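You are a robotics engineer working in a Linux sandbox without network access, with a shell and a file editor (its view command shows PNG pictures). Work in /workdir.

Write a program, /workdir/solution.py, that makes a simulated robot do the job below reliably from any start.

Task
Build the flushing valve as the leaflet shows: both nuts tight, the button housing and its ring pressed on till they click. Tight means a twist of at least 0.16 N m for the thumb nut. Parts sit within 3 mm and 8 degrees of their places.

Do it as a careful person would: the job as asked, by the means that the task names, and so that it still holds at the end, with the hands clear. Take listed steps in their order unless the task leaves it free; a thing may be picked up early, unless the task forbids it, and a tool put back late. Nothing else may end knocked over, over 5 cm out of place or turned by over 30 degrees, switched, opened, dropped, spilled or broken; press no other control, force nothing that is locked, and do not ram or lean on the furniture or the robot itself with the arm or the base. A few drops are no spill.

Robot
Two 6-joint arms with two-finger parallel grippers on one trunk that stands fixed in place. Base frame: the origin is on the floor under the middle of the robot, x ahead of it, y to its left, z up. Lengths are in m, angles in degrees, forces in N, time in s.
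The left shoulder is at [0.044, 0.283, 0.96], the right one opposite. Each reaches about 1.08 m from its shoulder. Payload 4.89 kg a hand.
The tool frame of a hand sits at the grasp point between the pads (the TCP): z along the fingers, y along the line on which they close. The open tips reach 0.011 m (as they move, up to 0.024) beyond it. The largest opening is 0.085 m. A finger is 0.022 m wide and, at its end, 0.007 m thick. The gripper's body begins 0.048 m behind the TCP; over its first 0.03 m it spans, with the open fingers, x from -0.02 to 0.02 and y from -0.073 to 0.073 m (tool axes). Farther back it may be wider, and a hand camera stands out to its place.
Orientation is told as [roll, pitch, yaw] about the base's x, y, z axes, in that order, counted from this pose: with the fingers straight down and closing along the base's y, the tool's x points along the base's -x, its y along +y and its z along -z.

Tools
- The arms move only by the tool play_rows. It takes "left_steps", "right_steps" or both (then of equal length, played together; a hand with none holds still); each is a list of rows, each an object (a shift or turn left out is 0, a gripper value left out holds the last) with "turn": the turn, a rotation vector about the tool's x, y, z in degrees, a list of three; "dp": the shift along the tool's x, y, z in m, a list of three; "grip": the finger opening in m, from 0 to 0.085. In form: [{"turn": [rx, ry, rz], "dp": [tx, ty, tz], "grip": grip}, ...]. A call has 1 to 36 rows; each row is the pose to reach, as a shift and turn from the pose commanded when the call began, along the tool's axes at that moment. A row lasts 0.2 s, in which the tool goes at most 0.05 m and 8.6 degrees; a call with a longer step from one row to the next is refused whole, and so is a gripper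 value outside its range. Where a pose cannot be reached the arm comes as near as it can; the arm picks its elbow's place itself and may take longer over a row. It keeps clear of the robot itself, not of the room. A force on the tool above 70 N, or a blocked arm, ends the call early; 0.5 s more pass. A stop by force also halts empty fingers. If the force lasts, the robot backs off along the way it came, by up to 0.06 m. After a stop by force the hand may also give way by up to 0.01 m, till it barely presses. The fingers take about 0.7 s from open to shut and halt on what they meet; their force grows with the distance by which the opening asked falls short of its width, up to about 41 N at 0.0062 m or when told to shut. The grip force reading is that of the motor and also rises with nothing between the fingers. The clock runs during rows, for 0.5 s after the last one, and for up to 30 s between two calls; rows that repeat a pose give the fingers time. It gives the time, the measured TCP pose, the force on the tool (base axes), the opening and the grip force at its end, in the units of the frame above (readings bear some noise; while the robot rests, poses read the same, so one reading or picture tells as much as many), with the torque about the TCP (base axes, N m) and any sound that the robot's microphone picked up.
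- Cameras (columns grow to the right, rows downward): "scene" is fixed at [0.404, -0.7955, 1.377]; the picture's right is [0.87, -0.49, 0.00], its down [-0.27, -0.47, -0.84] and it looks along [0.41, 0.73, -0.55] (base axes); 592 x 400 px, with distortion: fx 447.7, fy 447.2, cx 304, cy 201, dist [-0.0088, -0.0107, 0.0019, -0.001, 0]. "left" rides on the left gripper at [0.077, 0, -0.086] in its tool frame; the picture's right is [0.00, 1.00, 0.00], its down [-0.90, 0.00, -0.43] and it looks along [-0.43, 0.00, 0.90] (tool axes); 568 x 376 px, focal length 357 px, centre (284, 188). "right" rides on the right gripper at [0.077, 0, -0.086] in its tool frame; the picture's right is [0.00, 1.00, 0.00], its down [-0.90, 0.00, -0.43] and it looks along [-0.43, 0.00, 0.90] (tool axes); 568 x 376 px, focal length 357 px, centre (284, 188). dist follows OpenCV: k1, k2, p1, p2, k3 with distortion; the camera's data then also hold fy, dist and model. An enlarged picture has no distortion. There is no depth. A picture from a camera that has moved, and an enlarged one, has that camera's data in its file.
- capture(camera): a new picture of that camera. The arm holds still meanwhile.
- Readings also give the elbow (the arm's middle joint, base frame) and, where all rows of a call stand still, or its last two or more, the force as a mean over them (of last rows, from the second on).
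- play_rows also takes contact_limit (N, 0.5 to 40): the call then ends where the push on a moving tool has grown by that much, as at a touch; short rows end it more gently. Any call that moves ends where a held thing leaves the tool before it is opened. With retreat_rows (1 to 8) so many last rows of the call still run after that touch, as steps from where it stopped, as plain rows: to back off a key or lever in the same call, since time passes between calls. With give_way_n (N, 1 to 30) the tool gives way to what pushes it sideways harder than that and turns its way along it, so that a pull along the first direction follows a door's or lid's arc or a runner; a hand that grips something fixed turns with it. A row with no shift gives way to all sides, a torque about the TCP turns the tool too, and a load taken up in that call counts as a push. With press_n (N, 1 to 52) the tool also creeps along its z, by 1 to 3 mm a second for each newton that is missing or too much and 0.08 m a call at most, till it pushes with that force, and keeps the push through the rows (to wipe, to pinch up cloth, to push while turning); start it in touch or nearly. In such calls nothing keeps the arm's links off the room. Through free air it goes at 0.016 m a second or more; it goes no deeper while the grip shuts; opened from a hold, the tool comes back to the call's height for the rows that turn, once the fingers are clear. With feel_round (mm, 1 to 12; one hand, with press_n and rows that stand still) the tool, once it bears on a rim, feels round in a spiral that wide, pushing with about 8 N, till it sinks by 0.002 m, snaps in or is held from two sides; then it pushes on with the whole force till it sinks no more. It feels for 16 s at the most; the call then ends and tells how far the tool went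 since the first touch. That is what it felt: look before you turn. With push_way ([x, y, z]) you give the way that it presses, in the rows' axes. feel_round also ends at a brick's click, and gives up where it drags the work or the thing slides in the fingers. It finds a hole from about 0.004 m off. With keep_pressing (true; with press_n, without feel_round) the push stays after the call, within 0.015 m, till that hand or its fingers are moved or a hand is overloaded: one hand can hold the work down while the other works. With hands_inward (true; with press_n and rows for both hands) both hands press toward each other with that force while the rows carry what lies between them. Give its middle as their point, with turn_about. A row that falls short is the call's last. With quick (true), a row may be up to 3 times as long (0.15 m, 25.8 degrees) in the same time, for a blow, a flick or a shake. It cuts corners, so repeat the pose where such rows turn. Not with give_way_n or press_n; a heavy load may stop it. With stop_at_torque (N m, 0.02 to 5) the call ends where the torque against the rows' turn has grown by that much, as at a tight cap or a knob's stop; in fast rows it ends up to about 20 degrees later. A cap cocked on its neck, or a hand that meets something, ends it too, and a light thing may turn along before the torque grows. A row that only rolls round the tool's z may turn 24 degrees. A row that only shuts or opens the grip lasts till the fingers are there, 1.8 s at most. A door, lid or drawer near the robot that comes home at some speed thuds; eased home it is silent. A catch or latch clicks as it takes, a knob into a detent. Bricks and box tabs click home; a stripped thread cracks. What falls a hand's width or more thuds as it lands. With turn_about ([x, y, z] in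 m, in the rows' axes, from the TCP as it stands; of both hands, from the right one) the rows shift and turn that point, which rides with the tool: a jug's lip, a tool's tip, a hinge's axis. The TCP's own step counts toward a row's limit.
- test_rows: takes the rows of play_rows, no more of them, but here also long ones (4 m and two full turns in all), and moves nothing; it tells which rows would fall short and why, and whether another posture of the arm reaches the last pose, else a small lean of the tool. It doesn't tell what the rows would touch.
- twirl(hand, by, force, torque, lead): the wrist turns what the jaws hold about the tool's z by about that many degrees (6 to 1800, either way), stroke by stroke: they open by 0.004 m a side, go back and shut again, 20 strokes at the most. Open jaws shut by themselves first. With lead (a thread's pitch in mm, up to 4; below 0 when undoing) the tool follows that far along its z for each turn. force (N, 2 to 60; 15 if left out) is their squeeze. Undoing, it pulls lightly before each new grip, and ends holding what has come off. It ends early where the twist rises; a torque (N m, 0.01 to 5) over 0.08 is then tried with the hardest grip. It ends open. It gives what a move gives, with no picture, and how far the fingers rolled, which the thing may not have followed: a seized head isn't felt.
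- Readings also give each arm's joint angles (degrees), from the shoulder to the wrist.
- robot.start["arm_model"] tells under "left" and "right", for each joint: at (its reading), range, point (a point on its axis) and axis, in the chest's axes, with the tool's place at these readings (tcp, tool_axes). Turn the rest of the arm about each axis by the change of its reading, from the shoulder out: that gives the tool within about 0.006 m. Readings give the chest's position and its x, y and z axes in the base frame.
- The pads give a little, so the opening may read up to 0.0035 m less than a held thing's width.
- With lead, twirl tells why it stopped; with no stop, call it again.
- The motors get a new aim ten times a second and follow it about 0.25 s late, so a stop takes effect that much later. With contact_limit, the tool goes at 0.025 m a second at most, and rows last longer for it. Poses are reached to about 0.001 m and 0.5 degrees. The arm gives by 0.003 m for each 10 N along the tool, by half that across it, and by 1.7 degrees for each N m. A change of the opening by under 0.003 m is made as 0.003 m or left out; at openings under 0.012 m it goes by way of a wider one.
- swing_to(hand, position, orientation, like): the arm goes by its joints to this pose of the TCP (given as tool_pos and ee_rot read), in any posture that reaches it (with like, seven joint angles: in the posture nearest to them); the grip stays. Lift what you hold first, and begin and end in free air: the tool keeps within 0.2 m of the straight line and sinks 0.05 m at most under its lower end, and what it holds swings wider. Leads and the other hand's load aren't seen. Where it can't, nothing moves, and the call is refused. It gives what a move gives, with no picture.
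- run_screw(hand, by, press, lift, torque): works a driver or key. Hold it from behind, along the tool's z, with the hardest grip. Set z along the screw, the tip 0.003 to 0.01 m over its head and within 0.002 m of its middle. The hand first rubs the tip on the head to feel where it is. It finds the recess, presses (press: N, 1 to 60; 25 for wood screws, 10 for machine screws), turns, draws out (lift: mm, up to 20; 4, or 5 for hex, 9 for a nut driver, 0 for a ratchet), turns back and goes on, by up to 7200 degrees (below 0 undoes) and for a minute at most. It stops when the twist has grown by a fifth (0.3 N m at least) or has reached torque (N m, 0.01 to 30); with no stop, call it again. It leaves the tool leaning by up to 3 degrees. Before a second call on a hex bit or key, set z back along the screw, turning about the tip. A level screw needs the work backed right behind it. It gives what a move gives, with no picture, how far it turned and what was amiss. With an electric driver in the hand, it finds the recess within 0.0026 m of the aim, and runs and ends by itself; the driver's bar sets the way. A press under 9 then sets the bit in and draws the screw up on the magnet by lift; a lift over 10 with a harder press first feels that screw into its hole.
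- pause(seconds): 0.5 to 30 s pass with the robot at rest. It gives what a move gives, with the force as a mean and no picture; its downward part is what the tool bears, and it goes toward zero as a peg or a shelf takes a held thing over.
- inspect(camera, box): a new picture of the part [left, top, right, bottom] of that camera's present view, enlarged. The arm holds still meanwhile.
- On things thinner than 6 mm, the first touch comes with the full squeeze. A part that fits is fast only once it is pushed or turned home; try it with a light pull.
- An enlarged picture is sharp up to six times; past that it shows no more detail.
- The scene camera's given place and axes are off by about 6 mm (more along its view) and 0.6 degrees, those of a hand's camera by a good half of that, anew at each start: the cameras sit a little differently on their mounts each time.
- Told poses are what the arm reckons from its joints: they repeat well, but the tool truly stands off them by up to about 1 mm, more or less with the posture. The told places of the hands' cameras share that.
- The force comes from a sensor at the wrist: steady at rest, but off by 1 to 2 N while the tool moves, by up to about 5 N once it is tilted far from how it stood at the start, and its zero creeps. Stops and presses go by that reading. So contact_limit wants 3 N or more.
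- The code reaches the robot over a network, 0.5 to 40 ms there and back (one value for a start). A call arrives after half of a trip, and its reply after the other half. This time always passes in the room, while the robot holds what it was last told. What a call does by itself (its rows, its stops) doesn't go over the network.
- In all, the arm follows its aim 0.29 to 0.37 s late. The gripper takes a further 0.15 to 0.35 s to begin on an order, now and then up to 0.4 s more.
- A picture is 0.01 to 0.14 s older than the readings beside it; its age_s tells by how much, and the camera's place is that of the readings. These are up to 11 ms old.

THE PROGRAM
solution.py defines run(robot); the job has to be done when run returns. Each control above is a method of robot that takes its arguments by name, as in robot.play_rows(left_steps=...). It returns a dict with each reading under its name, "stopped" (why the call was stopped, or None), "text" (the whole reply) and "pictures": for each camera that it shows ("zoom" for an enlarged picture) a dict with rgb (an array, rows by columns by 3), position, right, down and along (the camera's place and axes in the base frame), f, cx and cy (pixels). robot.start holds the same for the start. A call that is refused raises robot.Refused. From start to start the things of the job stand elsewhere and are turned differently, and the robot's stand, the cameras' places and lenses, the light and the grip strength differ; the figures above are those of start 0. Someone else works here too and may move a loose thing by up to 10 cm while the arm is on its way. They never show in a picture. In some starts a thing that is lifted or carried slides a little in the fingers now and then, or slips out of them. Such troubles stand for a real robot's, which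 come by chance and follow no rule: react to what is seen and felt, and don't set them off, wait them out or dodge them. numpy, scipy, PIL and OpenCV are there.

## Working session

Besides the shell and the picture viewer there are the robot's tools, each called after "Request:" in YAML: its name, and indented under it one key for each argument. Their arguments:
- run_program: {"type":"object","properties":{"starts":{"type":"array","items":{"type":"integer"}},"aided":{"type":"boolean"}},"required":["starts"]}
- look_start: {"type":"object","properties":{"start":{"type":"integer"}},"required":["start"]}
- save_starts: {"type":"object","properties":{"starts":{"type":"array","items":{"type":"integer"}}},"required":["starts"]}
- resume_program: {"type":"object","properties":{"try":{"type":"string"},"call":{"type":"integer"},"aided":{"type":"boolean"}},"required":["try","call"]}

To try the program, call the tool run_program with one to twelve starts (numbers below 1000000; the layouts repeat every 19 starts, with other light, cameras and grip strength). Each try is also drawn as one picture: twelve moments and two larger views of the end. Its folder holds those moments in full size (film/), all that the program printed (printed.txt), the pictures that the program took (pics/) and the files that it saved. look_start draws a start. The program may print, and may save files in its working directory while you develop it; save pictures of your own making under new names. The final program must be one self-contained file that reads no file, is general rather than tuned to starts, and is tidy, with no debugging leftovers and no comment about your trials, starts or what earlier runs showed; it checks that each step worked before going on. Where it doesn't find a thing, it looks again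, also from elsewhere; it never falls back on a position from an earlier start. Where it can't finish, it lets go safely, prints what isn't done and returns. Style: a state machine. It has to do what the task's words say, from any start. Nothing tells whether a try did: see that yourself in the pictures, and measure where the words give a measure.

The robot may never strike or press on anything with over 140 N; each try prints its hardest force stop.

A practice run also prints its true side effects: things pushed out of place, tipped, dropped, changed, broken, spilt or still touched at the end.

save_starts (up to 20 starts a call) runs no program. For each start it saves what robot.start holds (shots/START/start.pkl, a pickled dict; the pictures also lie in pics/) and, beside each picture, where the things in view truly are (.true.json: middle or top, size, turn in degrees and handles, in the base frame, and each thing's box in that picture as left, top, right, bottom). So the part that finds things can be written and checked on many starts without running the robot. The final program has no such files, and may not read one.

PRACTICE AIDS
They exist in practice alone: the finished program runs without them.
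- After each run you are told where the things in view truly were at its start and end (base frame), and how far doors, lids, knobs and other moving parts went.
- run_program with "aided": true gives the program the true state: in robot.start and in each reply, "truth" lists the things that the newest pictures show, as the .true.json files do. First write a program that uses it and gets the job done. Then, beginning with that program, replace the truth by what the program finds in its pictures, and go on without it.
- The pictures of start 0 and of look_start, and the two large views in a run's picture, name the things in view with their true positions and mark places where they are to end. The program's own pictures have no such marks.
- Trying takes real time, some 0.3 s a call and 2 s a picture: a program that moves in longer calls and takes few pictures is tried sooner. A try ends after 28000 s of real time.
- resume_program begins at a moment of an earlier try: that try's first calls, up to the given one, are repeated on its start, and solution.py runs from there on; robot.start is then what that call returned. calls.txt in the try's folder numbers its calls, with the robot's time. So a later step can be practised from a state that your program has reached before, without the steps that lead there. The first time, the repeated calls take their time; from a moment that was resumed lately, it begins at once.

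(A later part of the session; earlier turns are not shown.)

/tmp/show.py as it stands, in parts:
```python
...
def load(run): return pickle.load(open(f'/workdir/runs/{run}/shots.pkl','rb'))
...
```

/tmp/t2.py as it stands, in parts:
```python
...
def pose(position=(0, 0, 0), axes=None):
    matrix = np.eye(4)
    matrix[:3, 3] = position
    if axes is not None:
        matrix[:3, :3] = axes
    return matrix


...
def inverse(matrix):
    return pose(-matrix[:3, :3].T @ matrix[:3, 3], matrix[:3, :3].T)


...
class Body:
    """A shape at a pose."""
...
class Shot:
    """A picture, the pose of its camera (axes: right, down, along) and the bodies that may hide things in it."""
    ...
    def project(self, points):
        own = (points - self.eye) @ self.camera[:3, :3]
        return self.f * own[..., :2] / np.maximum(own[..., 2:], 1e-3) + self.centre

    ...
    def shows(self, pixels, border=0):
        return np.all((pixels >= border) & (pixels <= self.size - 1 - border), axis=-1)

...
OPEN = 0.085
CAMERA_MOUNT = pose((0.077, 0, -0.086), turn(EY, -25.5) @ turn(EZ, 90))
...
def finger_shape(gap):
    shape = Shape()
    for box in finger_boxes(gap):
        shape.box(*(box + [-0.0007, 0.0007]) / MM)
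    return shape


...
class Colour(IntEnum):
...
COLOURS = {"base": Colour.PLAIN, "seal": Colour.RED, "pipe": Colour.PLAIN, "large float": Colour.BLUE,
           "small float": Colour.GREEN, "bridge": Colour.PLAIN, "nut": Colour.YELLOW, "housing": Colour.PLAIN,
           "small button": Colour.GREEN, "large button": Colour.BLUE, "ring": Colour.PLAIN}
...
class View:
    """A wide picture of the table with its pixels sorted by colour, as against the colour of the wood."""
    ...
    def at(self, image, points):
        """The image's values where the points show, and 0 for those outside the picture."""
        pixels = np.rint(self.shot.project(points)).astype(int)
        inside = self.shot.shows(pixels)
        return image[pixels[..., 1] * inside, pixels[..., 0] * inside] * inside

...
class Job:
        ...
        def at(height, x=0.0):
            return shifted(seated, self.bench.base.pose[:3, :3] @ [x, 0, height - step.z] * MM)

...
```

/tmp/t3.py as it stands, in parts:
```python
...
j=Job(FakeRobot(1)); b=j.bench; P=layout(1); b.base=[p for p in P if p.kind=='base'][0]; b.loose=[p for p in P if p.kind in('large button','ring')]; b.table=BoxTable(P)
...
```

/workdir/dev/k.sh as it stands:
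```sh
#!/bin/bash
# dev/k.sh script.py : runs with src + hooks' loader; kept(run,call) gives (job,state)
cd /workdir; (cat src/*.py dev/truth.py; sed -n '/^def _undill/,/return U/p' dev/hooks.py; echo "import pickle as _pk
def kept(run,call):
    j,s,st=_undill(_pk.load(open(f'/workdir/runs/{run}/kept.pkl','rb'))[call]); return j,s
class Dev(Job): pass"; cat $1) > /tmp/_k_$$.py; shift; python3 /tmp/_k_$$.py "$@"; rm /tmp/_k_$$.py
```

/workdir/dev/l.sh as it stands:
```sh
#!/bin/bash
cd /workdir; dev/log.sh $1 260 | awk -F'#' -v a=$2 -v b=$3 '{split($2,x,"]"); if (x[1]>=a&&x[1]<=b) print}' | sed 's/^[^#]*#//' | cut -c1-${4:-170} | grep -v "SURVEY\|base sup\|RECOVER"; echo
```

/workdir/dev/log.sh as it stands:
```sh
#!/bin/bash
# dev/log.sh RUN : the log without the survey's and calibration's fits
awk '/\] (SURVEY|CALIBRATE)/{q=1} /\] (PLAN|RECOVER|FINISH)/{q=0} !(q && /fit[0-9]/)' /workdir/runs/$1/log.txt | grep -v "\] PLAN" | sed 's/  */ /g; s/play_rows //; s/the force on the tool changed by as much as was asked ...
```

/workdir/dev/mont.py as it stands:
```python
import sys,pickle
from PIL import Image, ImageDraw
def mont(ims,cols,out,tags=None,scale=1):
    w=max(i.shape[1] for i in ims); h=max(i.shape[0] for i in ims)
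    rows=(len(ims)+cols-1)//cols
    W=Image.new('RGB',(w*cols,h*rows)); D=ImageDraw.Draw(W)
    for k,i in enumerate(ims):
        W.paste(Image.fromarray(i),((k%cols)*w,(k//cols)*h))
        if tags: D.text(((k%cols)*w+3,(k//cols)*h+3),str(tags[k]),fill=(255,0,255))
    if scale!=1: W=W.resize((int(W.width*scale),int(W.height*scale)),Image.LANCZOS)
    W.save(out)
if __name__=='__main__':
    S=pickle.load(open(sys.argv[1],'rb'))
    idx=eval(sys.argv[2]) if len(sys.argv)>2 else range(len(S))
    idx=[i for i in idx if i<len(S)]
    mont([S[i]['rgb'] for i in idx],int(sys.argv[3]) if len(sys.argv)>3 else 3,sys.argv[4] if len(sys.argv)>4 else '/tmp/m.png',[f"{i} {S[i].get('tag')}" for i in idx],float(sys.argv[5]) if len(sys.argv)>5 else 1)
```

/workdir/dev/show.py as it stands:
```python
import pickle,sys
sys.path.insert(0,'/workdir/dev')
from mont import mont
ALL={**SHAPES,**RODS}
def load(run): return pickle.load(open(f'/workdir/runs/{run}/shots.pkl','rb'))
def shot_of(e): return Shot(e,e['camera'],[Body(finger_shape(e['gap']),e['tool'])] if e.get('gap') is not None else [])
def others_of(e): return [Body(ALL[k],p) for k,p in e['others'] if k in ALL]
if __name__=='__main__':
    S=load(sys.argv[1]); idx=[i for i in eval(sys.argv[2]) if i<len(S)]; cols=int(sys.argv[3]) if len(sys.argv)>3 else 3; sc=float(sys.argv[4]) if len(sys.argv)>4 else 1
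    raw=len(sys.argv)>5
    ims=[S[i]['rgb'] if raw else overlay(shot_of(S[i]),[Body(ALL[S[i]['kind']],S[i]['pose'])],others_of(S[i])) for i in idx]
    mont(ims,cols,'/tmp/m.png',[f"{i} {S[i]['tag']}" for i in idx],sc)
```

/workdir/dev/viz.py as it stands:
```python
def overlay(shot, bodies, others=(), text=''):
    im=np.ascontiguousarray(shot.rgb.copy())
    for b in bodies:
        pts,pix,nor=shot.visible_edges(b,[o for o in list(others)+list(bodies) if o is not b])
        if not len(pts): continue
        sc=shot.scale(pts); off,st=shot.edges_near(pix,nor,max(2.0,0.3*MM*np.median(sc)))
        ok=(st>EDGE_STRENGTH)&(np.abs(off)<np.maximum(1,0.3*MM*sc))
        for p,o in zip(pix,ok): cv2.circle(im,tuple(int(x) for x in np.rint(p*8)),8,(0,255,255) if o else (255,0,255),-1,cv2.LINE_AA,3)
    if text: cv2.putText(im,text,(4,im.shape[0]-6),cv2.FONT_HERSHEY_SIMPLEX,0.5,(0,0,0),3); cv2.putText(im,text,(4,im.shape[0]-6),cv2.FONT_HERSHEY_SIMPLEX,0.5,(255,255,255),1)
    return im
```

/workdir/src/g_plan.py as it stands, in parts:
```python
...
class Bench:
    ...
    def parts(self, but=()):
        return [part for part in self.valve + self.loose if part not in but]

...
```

View /workdir/runs/039_start56/film.png

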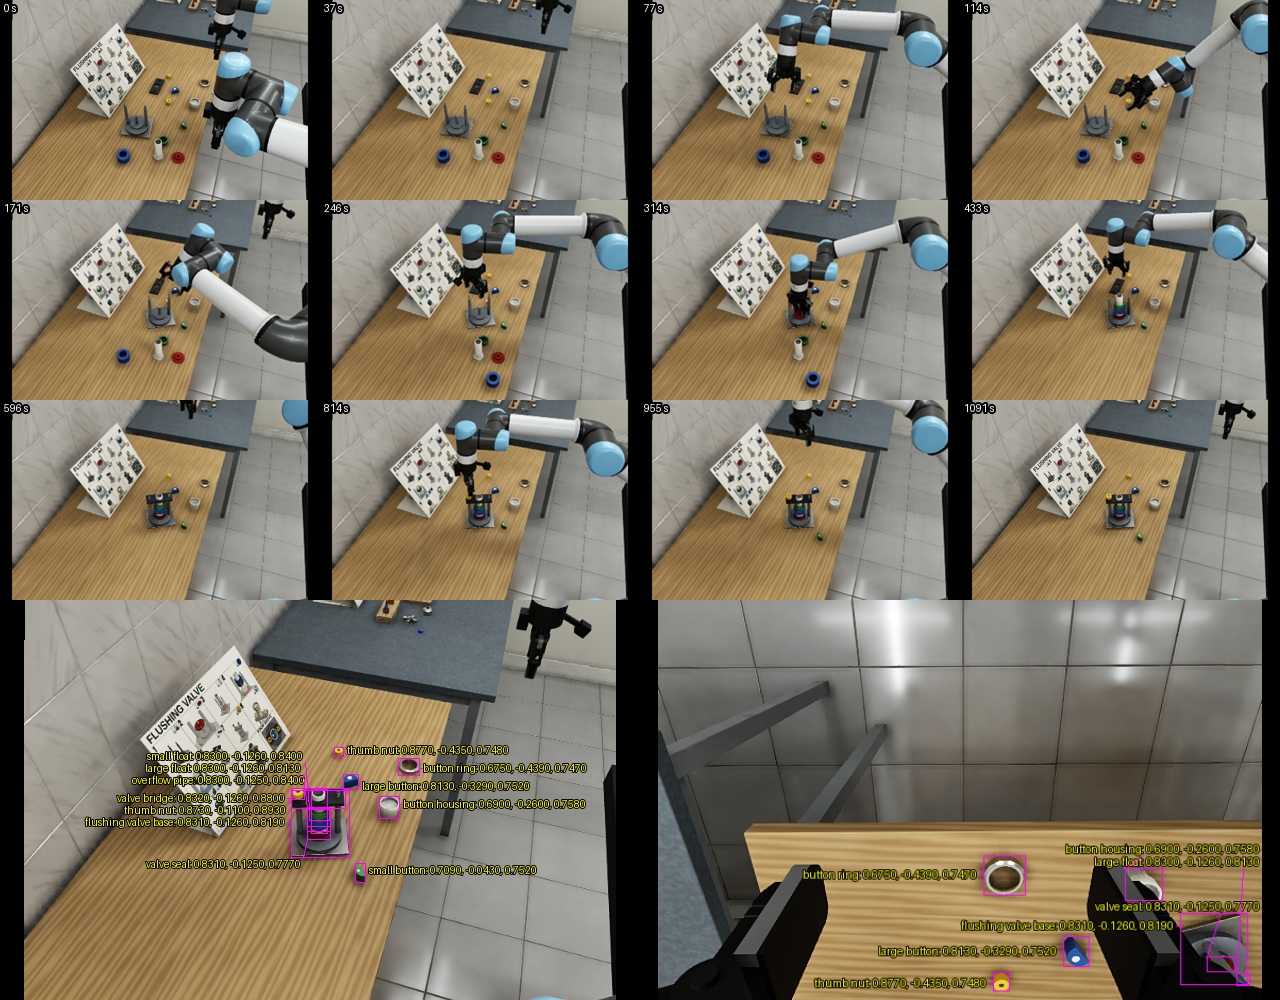

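```bash
cd /workdir && grep -n "fit[0-9]* \(nut\|small button\)\|SURVEY\|found\|PICK\|SET_DOWN" runs/039_start56/log.txt | sed 's/  */ /g; s/d \[.*\] r \[[^]]*\]//' | cut -c1-130 | awk -F'#' '{split($2,x,"]"); if (x[1]<80 || (x[1]>325 && x[1]<=560)) print}' | head -120; cat dev/showm.py dev/run.sh
```

```text
2:[ 0.0 #0] -> SURVEY None None 0.0s
3:[ 0.0 #0] SURVEY 
19:[ 19.5 #15] fit15 small button sup 0.49 c 0.45  at [775.4 1.4 739.8]
20:[ 19.5 #15] fit16 small button sup 0.49 c 0.44  at [775.4 1.3 739.6]
28:[ 26.1 #21] fit24 nut sup 0.38 c 0.29  at [703.5 -92. 740.2]
29:[ 26.1 #21] fit25 nut sup 0.38 c 0.24  at [704.4 -93.5 740. ]
30:[ 26.1 #21] fit26 small button sup 0.91 c 0.78  at [ 701.6 -114.4 738.7]
31:[ 26.1 #22] fit27 nut sup 0.35 c 0.29  at [770.8 7. 740.1]
32:[ 26.1 #22] fit28 nut sup 0.42 c 0.36  at [774.4 6. 740.3]
33:[ 26.1 #23] fit29 nut sup 0.96 c 0.93  at [ 821.7 -235. 738.9]
34:[ 26.1 #24] fit30 nut sup 0.43 c 0.36  at [702.3 -90.3 739.9]
35:[ 26.1 #24] fit31 nut sup 0.43 c 0.35  at [703.4 -91.9 740.1]
40:[ 36.6 #33] fit36 nut sup 0.34 c 0.13  at [ 705.1 -108.7 739.9]
41:[ 36.6 #33] fit37 nut sup 0.39 c 0.22  at [ 704.6 -109.8 740.1]
43:[ 36.6 #35] fit39 nut sup 1.00 c 0.97  at [ 822.6 -244.8 739.5]
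46:[ 50.5 #45] found []
223:[ 487.3 #332] -> SURVEY None None 0.0s
224:[ 487.3 #332] SURVEY 
226:[ 491.4 #336] fit114 nut sup 0.37 c 0.20  at [ 877.7 -123.1 885.7]
227:[ 491.4 #336] fit115 nut sup 0.37 c 0.19  at [ 881. -120.1 879.1]
228:[ 491.4 #336] fit116 nut sup 0.31 c 0.17  at [ 873.9 -124.7 902.2]
229:[ 508.9 #349] fit117 nut sup 0.36 c 0.27  at [ 702.4 -102.9 739.9]
230:[ 508.9 #349] fit118 nut sup 0.41 c 0.32  at [ 702.4 -103.3 739.9]
231:[ 508.9 #349] fit119 nut sup 0.47 c 0.26  at [ 702.4 -124.6 752.3]
232:[ 508.9 #349] fit120 nut sup 0.50 c 0.30  at [ 702.4 -124.6 752.1]
233:[ 508.9 #349] fit121 nut sup 0.32 c 0.21  at [ 702.2 -107.4 756.2]
234:[ 508.9 #349] fit122 nut sup 0.33 c 0.23  at [ 702.2 -110.3 755.9]
235:[ 508.9 #349] fit123 small button sup 0.97 c 0.94  at [ 699.8 -121.8 739.2]
236:[ 508.9 #349] fit124 nut sup 0.46 c 0.38  at [702.5 -95.8 753.1]
237:[ 508.9 #349] fit125 nut sup 0.36 c 0.26  at [702.5 -98.7 769.7]
238:[ 508.9 #349] fit126 nut sup 0.49 c 0.37  at [702.7 -86.5 766.5]
239:[ 508.9 #349] fit127 nut sup 0.40 c 0.28  at [702.5 -91. 783.7]
240:[ 508.9 #349] fit128 nut sup 0.51 c 0.26  at [ 701.3 -110.9 765.1]
241:[ 508.9 #349] fit129 nut sup 0.44 c 0.26  at [ 719.5 -123.8 753.1]
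242:[ 508.9 #349] fit130 nut sup 0.34 c 0.27  at [702.5 -98.9 769.9]
243:[ 508.9 #349] fit131 nut sup 0.43 c 0.32  at [ 702.6 -111.6 725.5]
244:[ 508.9 #349] fit132 nut sup 0.48 c 0.38  at [ 702.5 -116.6 717.6]
245:[ 508.9 #349] fit133 nut sup 0.38 c 0.34  at [ 698. -114.8 730.4]
246:[ 508.9 #349] fit134 nut sup 0.47 c 0.36  at [ 702.5 -117.9 717.2]
247:[ 508.9 #349] fit135 nut sup 0.38 c 0.35  at [ 698. -112.5 734.4]
248:[ 508.9 #350] fit136 nut sup 0.49 c 0.37  at [ 702.4 -103.3 739.8]
249:[ 508.9 #350] fit137 nut sup 0.41 c 0.28  at [ 702.4 -103.2 739.6]
250:[ 508.9 #350] fit138 nut sup 0.30 c 0.29  at [ 685.3 -108.6 752.4]
251:[ 508.9 #350] fit139 nut sup 0.54 c 0.22  at [ 708. -116.2 756.8]
252:[ 508.9 #350] fit140 nut sup 0.58 c 0.21  at [ 709.8 -115.4 756.3]
253:[ 508.9 #350] fit141 nut sup 0.58 c 0.44  at [ 702.5 -107.7 733.1]
254:[ 508.9 #350] fit142 nut sup 0.53 c 0.31  at [ 702.4 -107.3 756.6]
255:[ 508.9 #350] fit143 nut sup 0.60 c 0.44  at [ 702.5 -107.5 733.3]
256:[ 508.9 #350] fit144 nut sup 0.56 c 0.30  at [ 702.3 -110.8 750.7]
257:[ 508.9 #350] fit145 nut sup 0.60 c 0.47  at [ 690.1 -108.9 745.5]
258:[ 508.9 #350] fit146 nut sup 0.47 c 0.41  at [ 707.1 -108.6 752.7]
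259:[ 508.9 #350] fit147 nut sup 0.57 c 0.41  at [ 690.1 -107.6 744.9]
260:[ 508.9 #350] fit148 nut sup 0.51 c 0.29  at [ 707.1 -112.6 745.9]
261:[ 508.9 #350] fit149 nut sup 0.64 c 0.28  at [ 709.3 -113. 756. ]
262:[ 508.9 #350] fit150 nut sup 0.69 c 0.28  at [ 707.4 -120.1 725.9]
263:[ 508.9 #350] fit151 nut sup 0.74 c 0.38  at [ 710.4 -126.4 719. ]
264:[ 508.9 #350] fit152 nut sup 0.66 c 0.16  at [ 707.7 -122.6 742.7]
265:[ 508.9 #350] fit153 nut sup 0.79 c 0.30  at [ 711.4 -124.8 719.1]
266:[ 508.9 #350] fit154 nut sup 0.63 c 0.13  at [ 708.7 -130.1 735.8]
267:[ 517.6 #354] fit155 nut sup 0.45 c 0.40  at [700.6 -97. 740. ]
268:[ 517.6 #354] fit156 nut sup 0.41 c 0.34  at [700.8 -97.2 740. ]
269:[ 517.6 #354] fit157 nut sup 0.34 c 0.22  at [ 683.3 -122.1 752.4]
270:[ 517.6 #354] fit158 nut sup 0.38 c 0.17  at [ 682.1 -120.7 752.5]
271:[ 517.6 #354] fit159 nut sup 0.45 c 0.40  at [702.4 -99.5 757.2]
272:[ 517.6 #354] fit160 nut sup 0.47 c 0.29  at [ 705.4 -104.1 757.7]
273:[ 517.6 #354] fit161 nut sup 0.56 c 0.52  at [700.8 -97.4 740.1]
274:[ 517.6 #354] fit162 nut sup 0.40 c 0.37  at [702.6 -99.7 757.3]
275:[ 517.6 #354] fit163 nut sup 0.49 c 0.46  at [700.8 -97.3 740.7]
276:[ 517.6 #354] fit164 nut sup 0.48 c 0.40  at [ 703.7 -101.4 757.1]
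277:[ 517.6 #354] fit165 nut sup 0.48 c 0.44  at [ 703. -100.3 757.2]
278:[ 517.6 #354] fit166 nut sup 0.54 c 0.48  at [700.8 -97.3 740.3]
279:[ 517.6 #354] fit167 nut sup 0.49 c 0.47  at [701.3 -98.1 739.3]
280:[ 517.6 #354] fit168 nut sup 0.47 c 0.43  at [702.3 -99.3 757.7]
281:[ 517.6 #354] fit169 nut sup 0.37 c 0.22  at [ 679.6 -116.9 758.6]
282:[ 517.6 #354] fit170 nut sup 0.61 c 0.58  at [709. -99.9 751.5]
283:[ 517.6 #354] fit171 nut sup 0.63 c 0.61  at [ 709.1 -100. 751.4]
284:[ 517.6 #354] fit172 nut sup 0.80 c 0.55  at [ 699.8 -115.9 751.4]
285:[ 517.6 #354] fit173 nut sup 0.81 c 0.48  at [ 702.7 -119.8 744.8]
286:[ 517.6 #354] fit174 nut sup 0.75 c 0.22  at [ 717. -110.4 751.7]
287:[ 517.6 #355] fit175 nut sup 0.88 c 0.78  at [ 822.5 -237.8 740.3]
288:[ 517.6 #355] fit176 nut sup 0.55 c 0.49  at [ 828.6 -246.1 751.3]
289:[ 517.6 #355] fit177 nut sup 0.56 c 0.51  at [ 828.9 -246.8 750.7]
290:[ 517.6 #355] fit178 nut sup 0.60 c 0.57  at [ 825.3 -241.3 758.1]
291:[ 517.6 #355] fit179 nut sup 0.59 c 0.54  at [ 824.6 -240.5 759.1]
292:[ 517.6 #355] fit180 nut sup 0.93 c 0.87  at [ 821.9 -237.2 740.9]
293:[ 517.6 #355] fit181 nut sup 0.62 c 0.59  at [ 825.1 -241.1 758.4]
294:[ 517.6 #355] fit182 nut sup 0.93 c 0.87  at [ 821.6 -236.8 741.4]
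295:[ 517.6 #355] fit183 nut sup 0.64 c 0.59  at [ 824.5 -240.5 759.1]
296:[ 517.6 #355] fit184 nut sup 0.65 c 0.61  at [ 821.4 -236.5 763.5]
297:[ 517.6 #355] fit185 nut sup 0.92 c 0.86  at [ 821.4 -236.8 741.5]
298:[ 517.6 #355] fit186 nut sup 0.93 c 0.88  at [ 821.3 -236.4 741.8]
299:[ 517.6 #355] fit187 nut sup 0.63 c 0.58  at [ 824.2 -240. 759.6]
300:[ 517.6 #355] fit188 nut sup 0.65 c 0.61  at [ 829.2 -246.7 752.2]
301:[ 517.6 #355] fit189 nut sup 0.53 c 0.48  at [ 816.5 -229.8 749.5]
302:[ 517.6 #355] fit190 nut sup 0.65 c 0.61  at [ 825.7 -242.5 757. ]
303:[ 517.6 #355] fit191 nut sup 0.60 c 0.57  at [ 815.6 -229. 749.7]
308:[ 530.8 #364] fit196 nut sup 0.46 c 0.23  at [ 711.8 -119.6 740. ]
309:[ 530.8 #364] fit197 nut sup 0.48 c 0.26  at [ 711.7 -119.7 740.1]
310:[ 530.8 #364] fit198 nut sup 0.54 c 0.47  at [ 708. -116.7 752.6]
311:[ 530.8 #364] fit199 nut sup 0.54 c 0.47  at [ 708. -116.8 752.6]
312:[ 530.8 #364] fit200 nut sup 0.50 c 0.19  at [ 715.4 -114.3 756.8]
313:[ 530.8 #364] fit201 nut sup 0.50 c 0.23  at [ 713.6 -117.1 756.2]
314:[ 530.8 #364] fit202 nut sup 0.54 c 0.50  at [ 707.1 -118. 746.9]
315:[ 530.8 #364] fit203 nut sup 0.57 c 0.42  at [ 720.3 -128.8 752.7]
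316:[ 530.8 #364] fit204 nut sup 0.52 c 0.31  at [ 711.8 -119.4 739.9]
317:[ 530.8 #364] fit205 nut sup 0.46 c 0.22  at [ 713.3 -117.6 756.9]
318:[ 530.8 #364] fit206 nut sup 0.56 c 0.35  at [ 711.9 -119.3 740. ]
319:[ 530.8 #364] fit207 nut sup 0.56 c 0.26  at [ 716.7 -112.6 744.1]
320:[ 530.8 #364] fit208 nut sup 0.55 c 0.34  at [ 711.7 -119.5 740.1]
321:[ 530.8 #364] fit209 nut sup 0.60 c 0.30  at [ 716.8 -112.6 743.9]
322:[ 530.8 #364] fit210 nut sup 0.74 c 0.28  at [ 716.6 -112.9 749.5]
323:[ 530.8 #364] fit211 nut sup 0.68 c 0.46  at [ 715.4 -114.1 726.2]
324:[ 530.8 #364] fit212 nut sup 0.71 c 0.38  at [ 717.2 -111.6 726.3]
325:[ 530.8 #364] fit213 nut sup 0.57 c 0.24  at [ 714.3 -116.2 756.5]
327:[ 541.8 #372] fit215 nut sup 0.65 c 0.58  at [ 877.9 -443.6 752.5]
328:[ 541.8 #372] fit216 nut sup 0.66 c 0.59  at [ 877.9 -443.4 752.5]
329:[ 541.8 #372] fit217 nut sup 0.70 c 0.61  at [ 878.2 -443.8 751.4]
330:[ 541.8 #372] fit218 nut sup 0.55 c 0.51  at [ 867.8 -424.6 754. ]
331:[ 541.8 #372] fit219 nut sup 0.68 c 0.60  at [ 880. -447.3 746.6]
332:[ 541.8 #372] fit220 nut sup 0.55 c 0.51  at [ 868.2 -425.2 753.5]
# dev/run.sh dev/showm.py cols scale RUN:idx ... (idx with r suffix = raw)
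ims=[];tags=[];C={}
for a in sys.argv[3:]:
    r,i=a.split(':'); raw=i.endswith('r'); i=int(i.rstrip('r')); e=C.setdefault(r,None) or C.__setitem__(r,load(r)) or C[r]; e=e[i]
    ims.append(e['rgb'] if raw or 'kind' not in e else overlay(shot_of(e),[Body(ALL[e['kind']],e['pose'])],others_of(e))); tags.append(f"{r[4:]} {i} {e['tag']}")
mont(ims,int(sys.argv[1]),'/tmp/m.png',tags,float(sys.argv[2]))
#!/bin/bash
# dev/run.sh script.py args : runs script with src + dev helpers
cd /workdir; f=$1; shift; (cat src/*.py dev/viz.py dev/truth.py dev/dims.py; sed '/^if __name__/,$d' dev/show.py; cat $f) > /tmp/_run_$$.py; python3 /tmp/_run_$$.py "$@"; rm /tmp/_run_$$.py
```

```bash
cd /workdir && ls runs/039_start56/pics | head -8; ls runs/039_start56/pics | wc -l; grep -n capture runs/039_start56/calls.txt | head -30 | tr '\n' ';'; cat runs/039_start56/pics/$(ls runs/039_start56/pics | grep json | head -1) | head -c 700; cat dev/show.py dev/viz.py | head -80
```

```text
000_left.json
000_left.png
000_right.json
000_right.png
000_scene.json
000_scene.png
007_left.json
007_left.png
414
6:6 8.6 s capture;10:10 14.8 s capture;13:13 19.6 s capture;19:19 26.1 s capture;30:30 36.7 s capture;39:39 43.1 s capture;42:42 47.0 s capture;45:45 50.5 s capture;342:342 501.7 s capture;345:345 505.1 s capture;348:348 508.9 s capture;353:353 517.6 s capture;361:361 530.8 s capture;368:368 537.8 s capture;371:371 541.8 s capture;376:376 547.9 s capture;388:388 565.6 s capture;391:391 569.5 s capture;394:394 573.3 s capture;398:398 580.1 s capture;402:402 586.2 s capture;408:408 593.2 s capture;411:411 597.0 s capture;414:414 600.8 s capture;417:417 604.7 s capture;420:420 608.5 s capture;484:484 862.3 s capture;487:487 865.7 s capture;490:490 869.5 s capture;493:493 872.9 s capture;{"position": [0.4683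, 0.1303, 1.144], "right": [0.003, 1.0, -0.0006], "down": [0.9025, -0.0024, 0.4307], "along": [0.4307, -0.0018, -0.9025], "f": 357.4, "cx": 284.0, "cy": 188.0, "age_s": 0.105}import pickle,sys
sys.path.insert(0,'/workdir/dev')
from mont import mont
ALL={**SHAPES,**RODS}
def load(run): return pickle.load(open(f'/workdir/runs/{run}/shots.pkl','rb'))
def shot_of(e): return Shot(e,e['camera'],[Body(finger_shape(e['gap']),e['tool'])] if e.get('gap') is not None else [])
def others_of(e): return [Body(ALL[k],p) for k,p in e['others'] if k in ALL]
if __name__=='__main__':
    S=load(sys.argv[1]); idx=[i for i in eval(sys.argv[2]) if i<len(S)]; cols=int(sys.argv[3]) if len(sys.argv)>3 else 3; sc=float(sys.argv[4]) if len(sys.argv)>4 else 1
    raw=len(sys.argv)>5
    ims=[S[i]['rgb'] if raw else overlay(shot_of(S[i]),[Body(ALL[S[i]['kind']],S[i]['pose'])],others_of(S[i])) for i in idx]
    mont(ims,cols,'/tmp/m.png',[f"{i} {S[i]['tag']}" for i in idx],sc)
def overlay(shot, bodies, others=(), text=''):
    im=np.ascontiguousarray(shot.rgb.copy())
    for b in bodies:
        pts,pix,nor=shot.visible_edges(b,[o for o in list(others)+list(bodies) if o is not b])
        if not len(pts): continue
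        sc=shot.scale(pts); off,st=shot.edges_near(pix,nor,max(2.0,0.3*MM*np.median(sc)))
        ok=(st>EDGE_STRENGTH)&(np.abs(off)<np.maximum(1,0.3*MM*sc))
        for p,o in zip(pix,ok): cv2.circle(im,tuple(int(x) for x in np.rint(p*8)),8,(0,255,255) if o else (255,0,255),-1,cv2.LINE_AA,3)
    if text: cv2.putText(im,text,(4,im.shape[0]-6),cv2.FONT_HERSHEY_SIMPLEX,0.5,(0,0,0),3); cv2.putText(im,text,(4,im.shape[0]-6),cv2.FONT_HERSHEY_SIMPLEX,0.5,(255,255,255),1)
    return im
```

```bash
cd /workdir && ls runs/039_start56/pics | grep -v zoom | grep png | head -30 | tr '\n' ' '; cat > dev/wide.py <<'P'
import json,glob,os
from PIL import Image
def wide(run,name,gap=OPEN):
    d=json.load(open(f'/workdir/runs/{run}/pics/{name}.json')); d['rgb']=np.array(Image.open(f'/workdir/runs/{run}/pics/{name}.png').convert('RGB'))
    cam=pose(d['position'],Rotation.from_matrix(np.transpose([d['right'],d['down'],d['along']])).as_matrix())
    return Shot(d,cam,[Body(finger_shape(gap),cam@inverse(CAMERA_MOUNT))])
def wides(run): return sorted((os.path.basename(f)[:-5] for f in glob.glob(f'/workdir/runs/{run}/pics/*.json') if 'zoom' not in f and 'scene' not in f and '/000_' not in f),key=lambda n:int(n.split('_')[0]))
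PAL=np.array([(0,0,0),(150,120,80),(200,200,200),(255,0,0),(0,200,0),(0,0,255),(255,255,0)],np.uint8)
P
cat dev/wide.py > /tmp/a.py; cat >> /tmp/a.py <<'P'
r='039_start56'; W=wides(r); ims=[];tags=[]
for n in (W[3],W[4],W[14]):
    s=wide(r,n); ims+=[s.rgb,PAL[View(s,()).colours]]; tags+=[n,n]
mont(ims,2,'/tmp/m.png',tags,1)
P
dev/run.sh /tmp/a.py
```

```text
000_left.png 000_right.png 000_scene.png 007_left.png 012_left.png 016_left.png 023_left.png 036_right.png 046_right.png 049_right.png 053_right.png 384_left.png 387_left.png 391_left.png 396_left.png 404_right.png 412_right.png 415_right.png 420_right.png 433_left.png 436_left.png 439_left.png 443_left.png 447_left.png 453_right.png 457_right.png 460_right.png 463_right.png 466_right.png 535_left.png 
```

View /tmp/m.png

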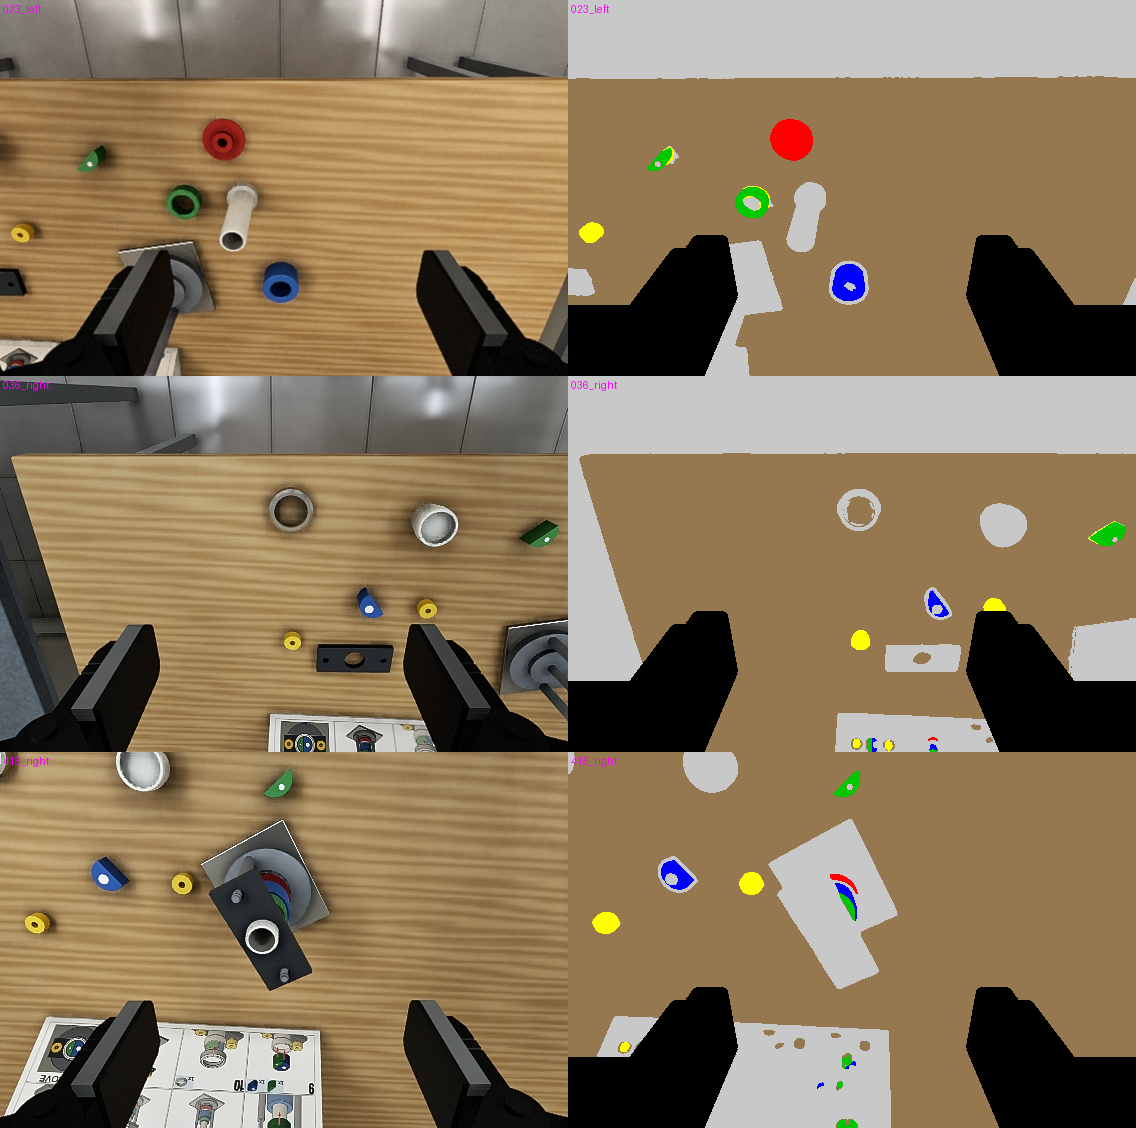

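```bash
cd /workdir && dev/l.sh 039_start36 213 306 150 | grep -v "sup 0.[0-5]" | sed 's/d \[[^]]*\] //' | tail -42; dev/l.sh 039_start59 447 459 190; dev/l.sh 039_start62 238 250 190
```

```text
213] {} stopped= the held thing left the tool; the commanded pose is now the measured o [] F [0.6, 0.2, 0.4] T [-0.01, 0.09, -0.02] z [0.9313, 0.0241,
213] SETBACK the left arm was stopped: stopped in row 5 (left hand): the held thing left the tool; the commanded pose is now the measured one
263] found [('nut', array([921., -17., 741.]), 0), ('nut', array([ 777., -172., 741.]), 0)]
263] -> CALIBRATE ('nut', 'right', 15) [ 0.87 -0.085] 0.8s
263] CALIBRATE nut right
294] mount 9 [-0.49 2.01 -1.37] [ 0.62 -0.21 -0.06] base [752.2 -14.5 741.3] [-3.e-04 -2.e-04 1.e+00] miss 0.26
294] -> PICK ('nut', 'right', 15) [ 0.87 -0.085] 0.5s
294] PICK nut right
298] fit231 nut sup 0.87 c 0.83 r [-0. -0. -0.] at [925. -19.8 738.3]
301] fit232 nut sup 0.88 c 0.86 r [0. 0. 0.] at [925.1 -20.5 736.8]
305] {} stopped= the force on the tool passed its limit at 70 N (the readings are from [] F [-1.3, -0.4, 3.5] T [0.0, -0.14, -0.05] z [0.9258, -0.0211
305] grip 16.9 of 24.5 force 0.0
305] SETBACK the nut is not in the fingers

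447] fit281 bridge sup 0.91 c 0.85 d [ 0.3 1. -0.5] r [ 0.1 0. -0.4] at [713.4 -33.1 875.8]
447] seated off [-0.92 -0.53 0. ]
447] -> PICK ('nut', 'right', 0) None 0.1s
447] PICK nut right
450] fit282 nut sup 0.95 c 0.89 d [ 3.6 -4.7 1. ] r [0. 0. 0.] at [ 681.8 -208.3 741. ]
453] fit283 nut sup 0.99 c 0.97 d [ 0.3 -0.1 0.1] r [-0. 0. -0.] at [ 681.9 -208.4 741.4]
457] grip 24.1 of 24.5 force 52.9
458] grip 24.1 of 24.5 force 0.2
458] SETBACK the nut is not in the fingers

238] fit98 large float sup 0.93 c 0.90 d [-0.9 -0.5 -0.4] r [-0. 0.2 -0. ] at [ 848. -259.6 796.3]
238] seated off [ 1.21 -0.63 0. ]
238] -> PICK ('small float', 'right', 0) None 0.1s
238] PICK small float right
241] fit99 small float sup 0.89 c 0.84 d [-2.6 -2.9 0.4] r [-0.1 -0. -0. ] at [680.3 192.6 740.4]
244] fit100 small float sup 0.95 c 0.94 d [0.4 0.1 0.1] r [-0.1 0.2 0. ] at [680.6 192.7 740.9]
248] grip 45.6 of 46 force 54.2
249] grip 45.6 of 46 force 0.0
249] SETBACK the small float is not in the fingers
```

```bash
cd /workdir && grep "fit[0-9]* nut" runs/039_start36/log.txt | sed 's/  */ /g; s/d \[[^]]*\] //' | awk -F'#' '{split($2,x,"]"); if (x[1]>213 && x[1]<355) print}' | grep -E "at \[ ?9[12]" | grep -E "sup (0.[789]|1)" | cut -c1-110 | head -40
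```

```text
[ 362.6 #239] fit186 nut sup 0.88 c 0.85 r [0. 0. 0.] at [922.4 -18.3 739.2]
[ 362.6 #239] fit189 nut sup 0.91 c 0.88 r [0.1 0.1 0. ] at [924.2 -19.7 757.6]
[ 362.6 #239] fit190 nut sup 0.92 c 0.88 r [12. 0. -0.] at [924.1 -19.6 757.9]
[ 362.6 #239] fit191 nut sup 0.88 c 0.86 r [0.2 0.4 0. ] at [922.3 -18.2 739.2]
[ 362.6 #239] fit192 nut sup 0.90 c 0.87 r [ 12.2 -1.1 -12. ] at [923. -18.7 738. ]
[ 362.6 #239] fit193 nut sup 0.89 c 0.86 r [ 0.2 -0. -0. ] at [924.5 -20. 757. ]
[ 362.6 #239] fit196 nut sup 0.70 c 0.63 r [12.9 5.4 1.4] at [929.9 -24.7 747.6]
[ 451.4 #298] fit231 nut sup 0.87 c 0.83 r [-0. -0. -0.] at [925. -19.8 738.3]
[ 453.5 #301] fit232 nut sup 0.88 c 0.86 r [0. 0. 0.] at [925.1 -20.5 736.8]
[ 478.5 #321] fit264 nut sup 0.98 c 0.92 r [-1. -0.1 0. ] at [925.7 -19.3 757.1]
[ 478.5 #321] fit265 nut sup 0.98 c 0.93 r [ 12. -1.3 -11.9] at [925.6 -19.3 757.2]
[ 478.5 #321] fit267 nut sup 0.74 c 0.69 r [10.2 -1.7 0.2] at [918.6 -11.1 744.7]
[ 478.5 #321] fit268 nut sup 0.97 c 0.91 r [-0.9 0. -0. ] at [926. -19.7 756.7]
[ 478.5 #321] fit269 nut sup 0.97 c 0.91 r [12. 0. -0.] at [925.8 -19.5 756.9]
```

```bash
cd /workdir && dev/run.sh dev/showm.py 3 0.75 039_start36:186 039_start36:189 039_start36:186r 039_start36:231 039_start36:232 039_start36:232r
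```

```text
(no output)
```

View /tmp/m.png

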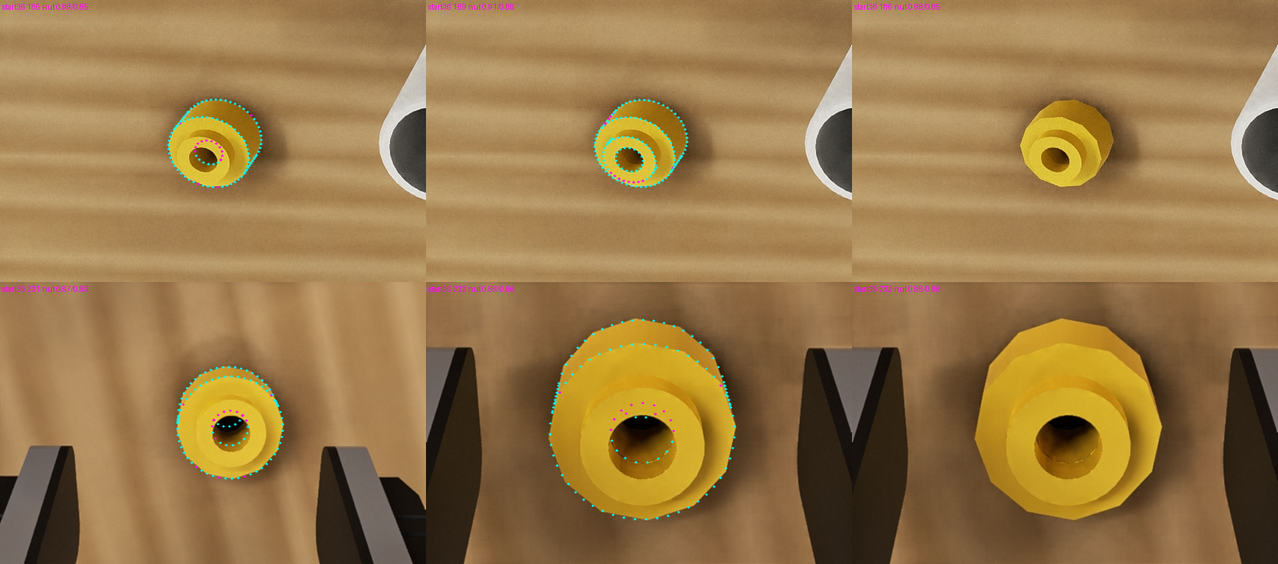

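```bash
cd /workdir && cat dev/wide.py > /tmp/a.py; cat >> /tmp/a.py <<'P'
import pickle
def feats(shot):
    red, green, blue = cv2.split(cv2.GaussianBlur(shot.rgb.astype(np.float32), (0, 0), 1.0) + 8)
    redness, yellowness = np.log(red / green), np.log(green / blue)
    woody = (redness > 0.03) & (yellowness > 0.2) & (green > 60)
    return [a - np.median(a[woody]) for a in (redness, yellowness, np.log(green))]
N=[];F=[];share={}
for d in sorted(glob.glob('/workdir/runs/03[3789]_*')):
    r=os.path.basename(d); K=_pk.load(open(d+'/kept.pkl','rb')); k=sorted(K)[1]; j,_=kept(r,k)
    for n in wides(r)[:8]:
        s=wide(r,n); v=View(s,()); fe=np.stack(feats(s),-1)
        for p in j.bench.parts():
            c=v.at(v.colours,p.surface)
            if (c==Colour.UNSEEN).mean()<0.05: share.setdefault(p.kind,[]).append((c==COLOURS[p.kind]).mean())
            if p.kind not in('nut','small button','small float'): continue
            u=s.project(p.middle)
            if not s.shows(u,25): continue
            m=np.zeros(v.colours.shape,np.uint8); cv2.circle(m,tuple(int(x) for x in u),25,1,-1); m=(m>0)&(v.colours==Colour.YELLOW)
            (N if p.kind=='nut' else F).append(fe[m])
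n=np.vstack(N); print('nut px',np.percentile([len(x) for x in N],[1,5,50,95]),np.round(np.percentile(n,[1,5,25,50,95],axis=0),2).T)
f=np.vstack(F); print('fringe px',np.percentile([len(x) for x in F],[50,90,95,99,100]),np.round(np.percentile(f,[5,25,50,75,95,99],axis=0),2).T)
for k,v in share.items(): print(k,len(v),np.round(np.percentile(v,[0,1,5,50]),2))
P
dev/k.sh /tmp/a.py
```

```text
nut px [  0.   237.85 408.   538.  ] [[-0.14 -0.11 -0.08 -0.05  0.16]
 [ 0.31  0.33  0.45  0.58  1.08]
 [-1.01 -0.65 -0.2   0.14  0.38]]
fringe px [ 68. 116. 134. 201. 229.] [[-0.53 -0.46 -0.37 -0.26 -0.09  0.07]
 [ 0.31  0.34  0.39  0.46  0.57  0.65]
 [-1.75 -1.34 -1.06 -0.84 -0.61 -0.44]]
small float 147 [0.3  0.36 0.44 0.56]
large float 164 [0.17 0.25 0.39 0.51]
seal 135 [0.74 0.75 0.78 0.84]
pipe 105 [0.69 0.71 0.75 0.92]
housing 131 [0.53 0.63 0.76 0.93]
large button 142 [0.   0.11 0.16 0.3 ]
nut 342 [0.07 0.29 0.55 0.86]
ring 132 [0.35 0.39 0.44 0.56]
small button 139 [0.19 0.22 0.29 0.46]
bridge 145 [0.42 0.45 0.54 0.67]
base 100 [0.71 0.74 0.78 0.88]
```

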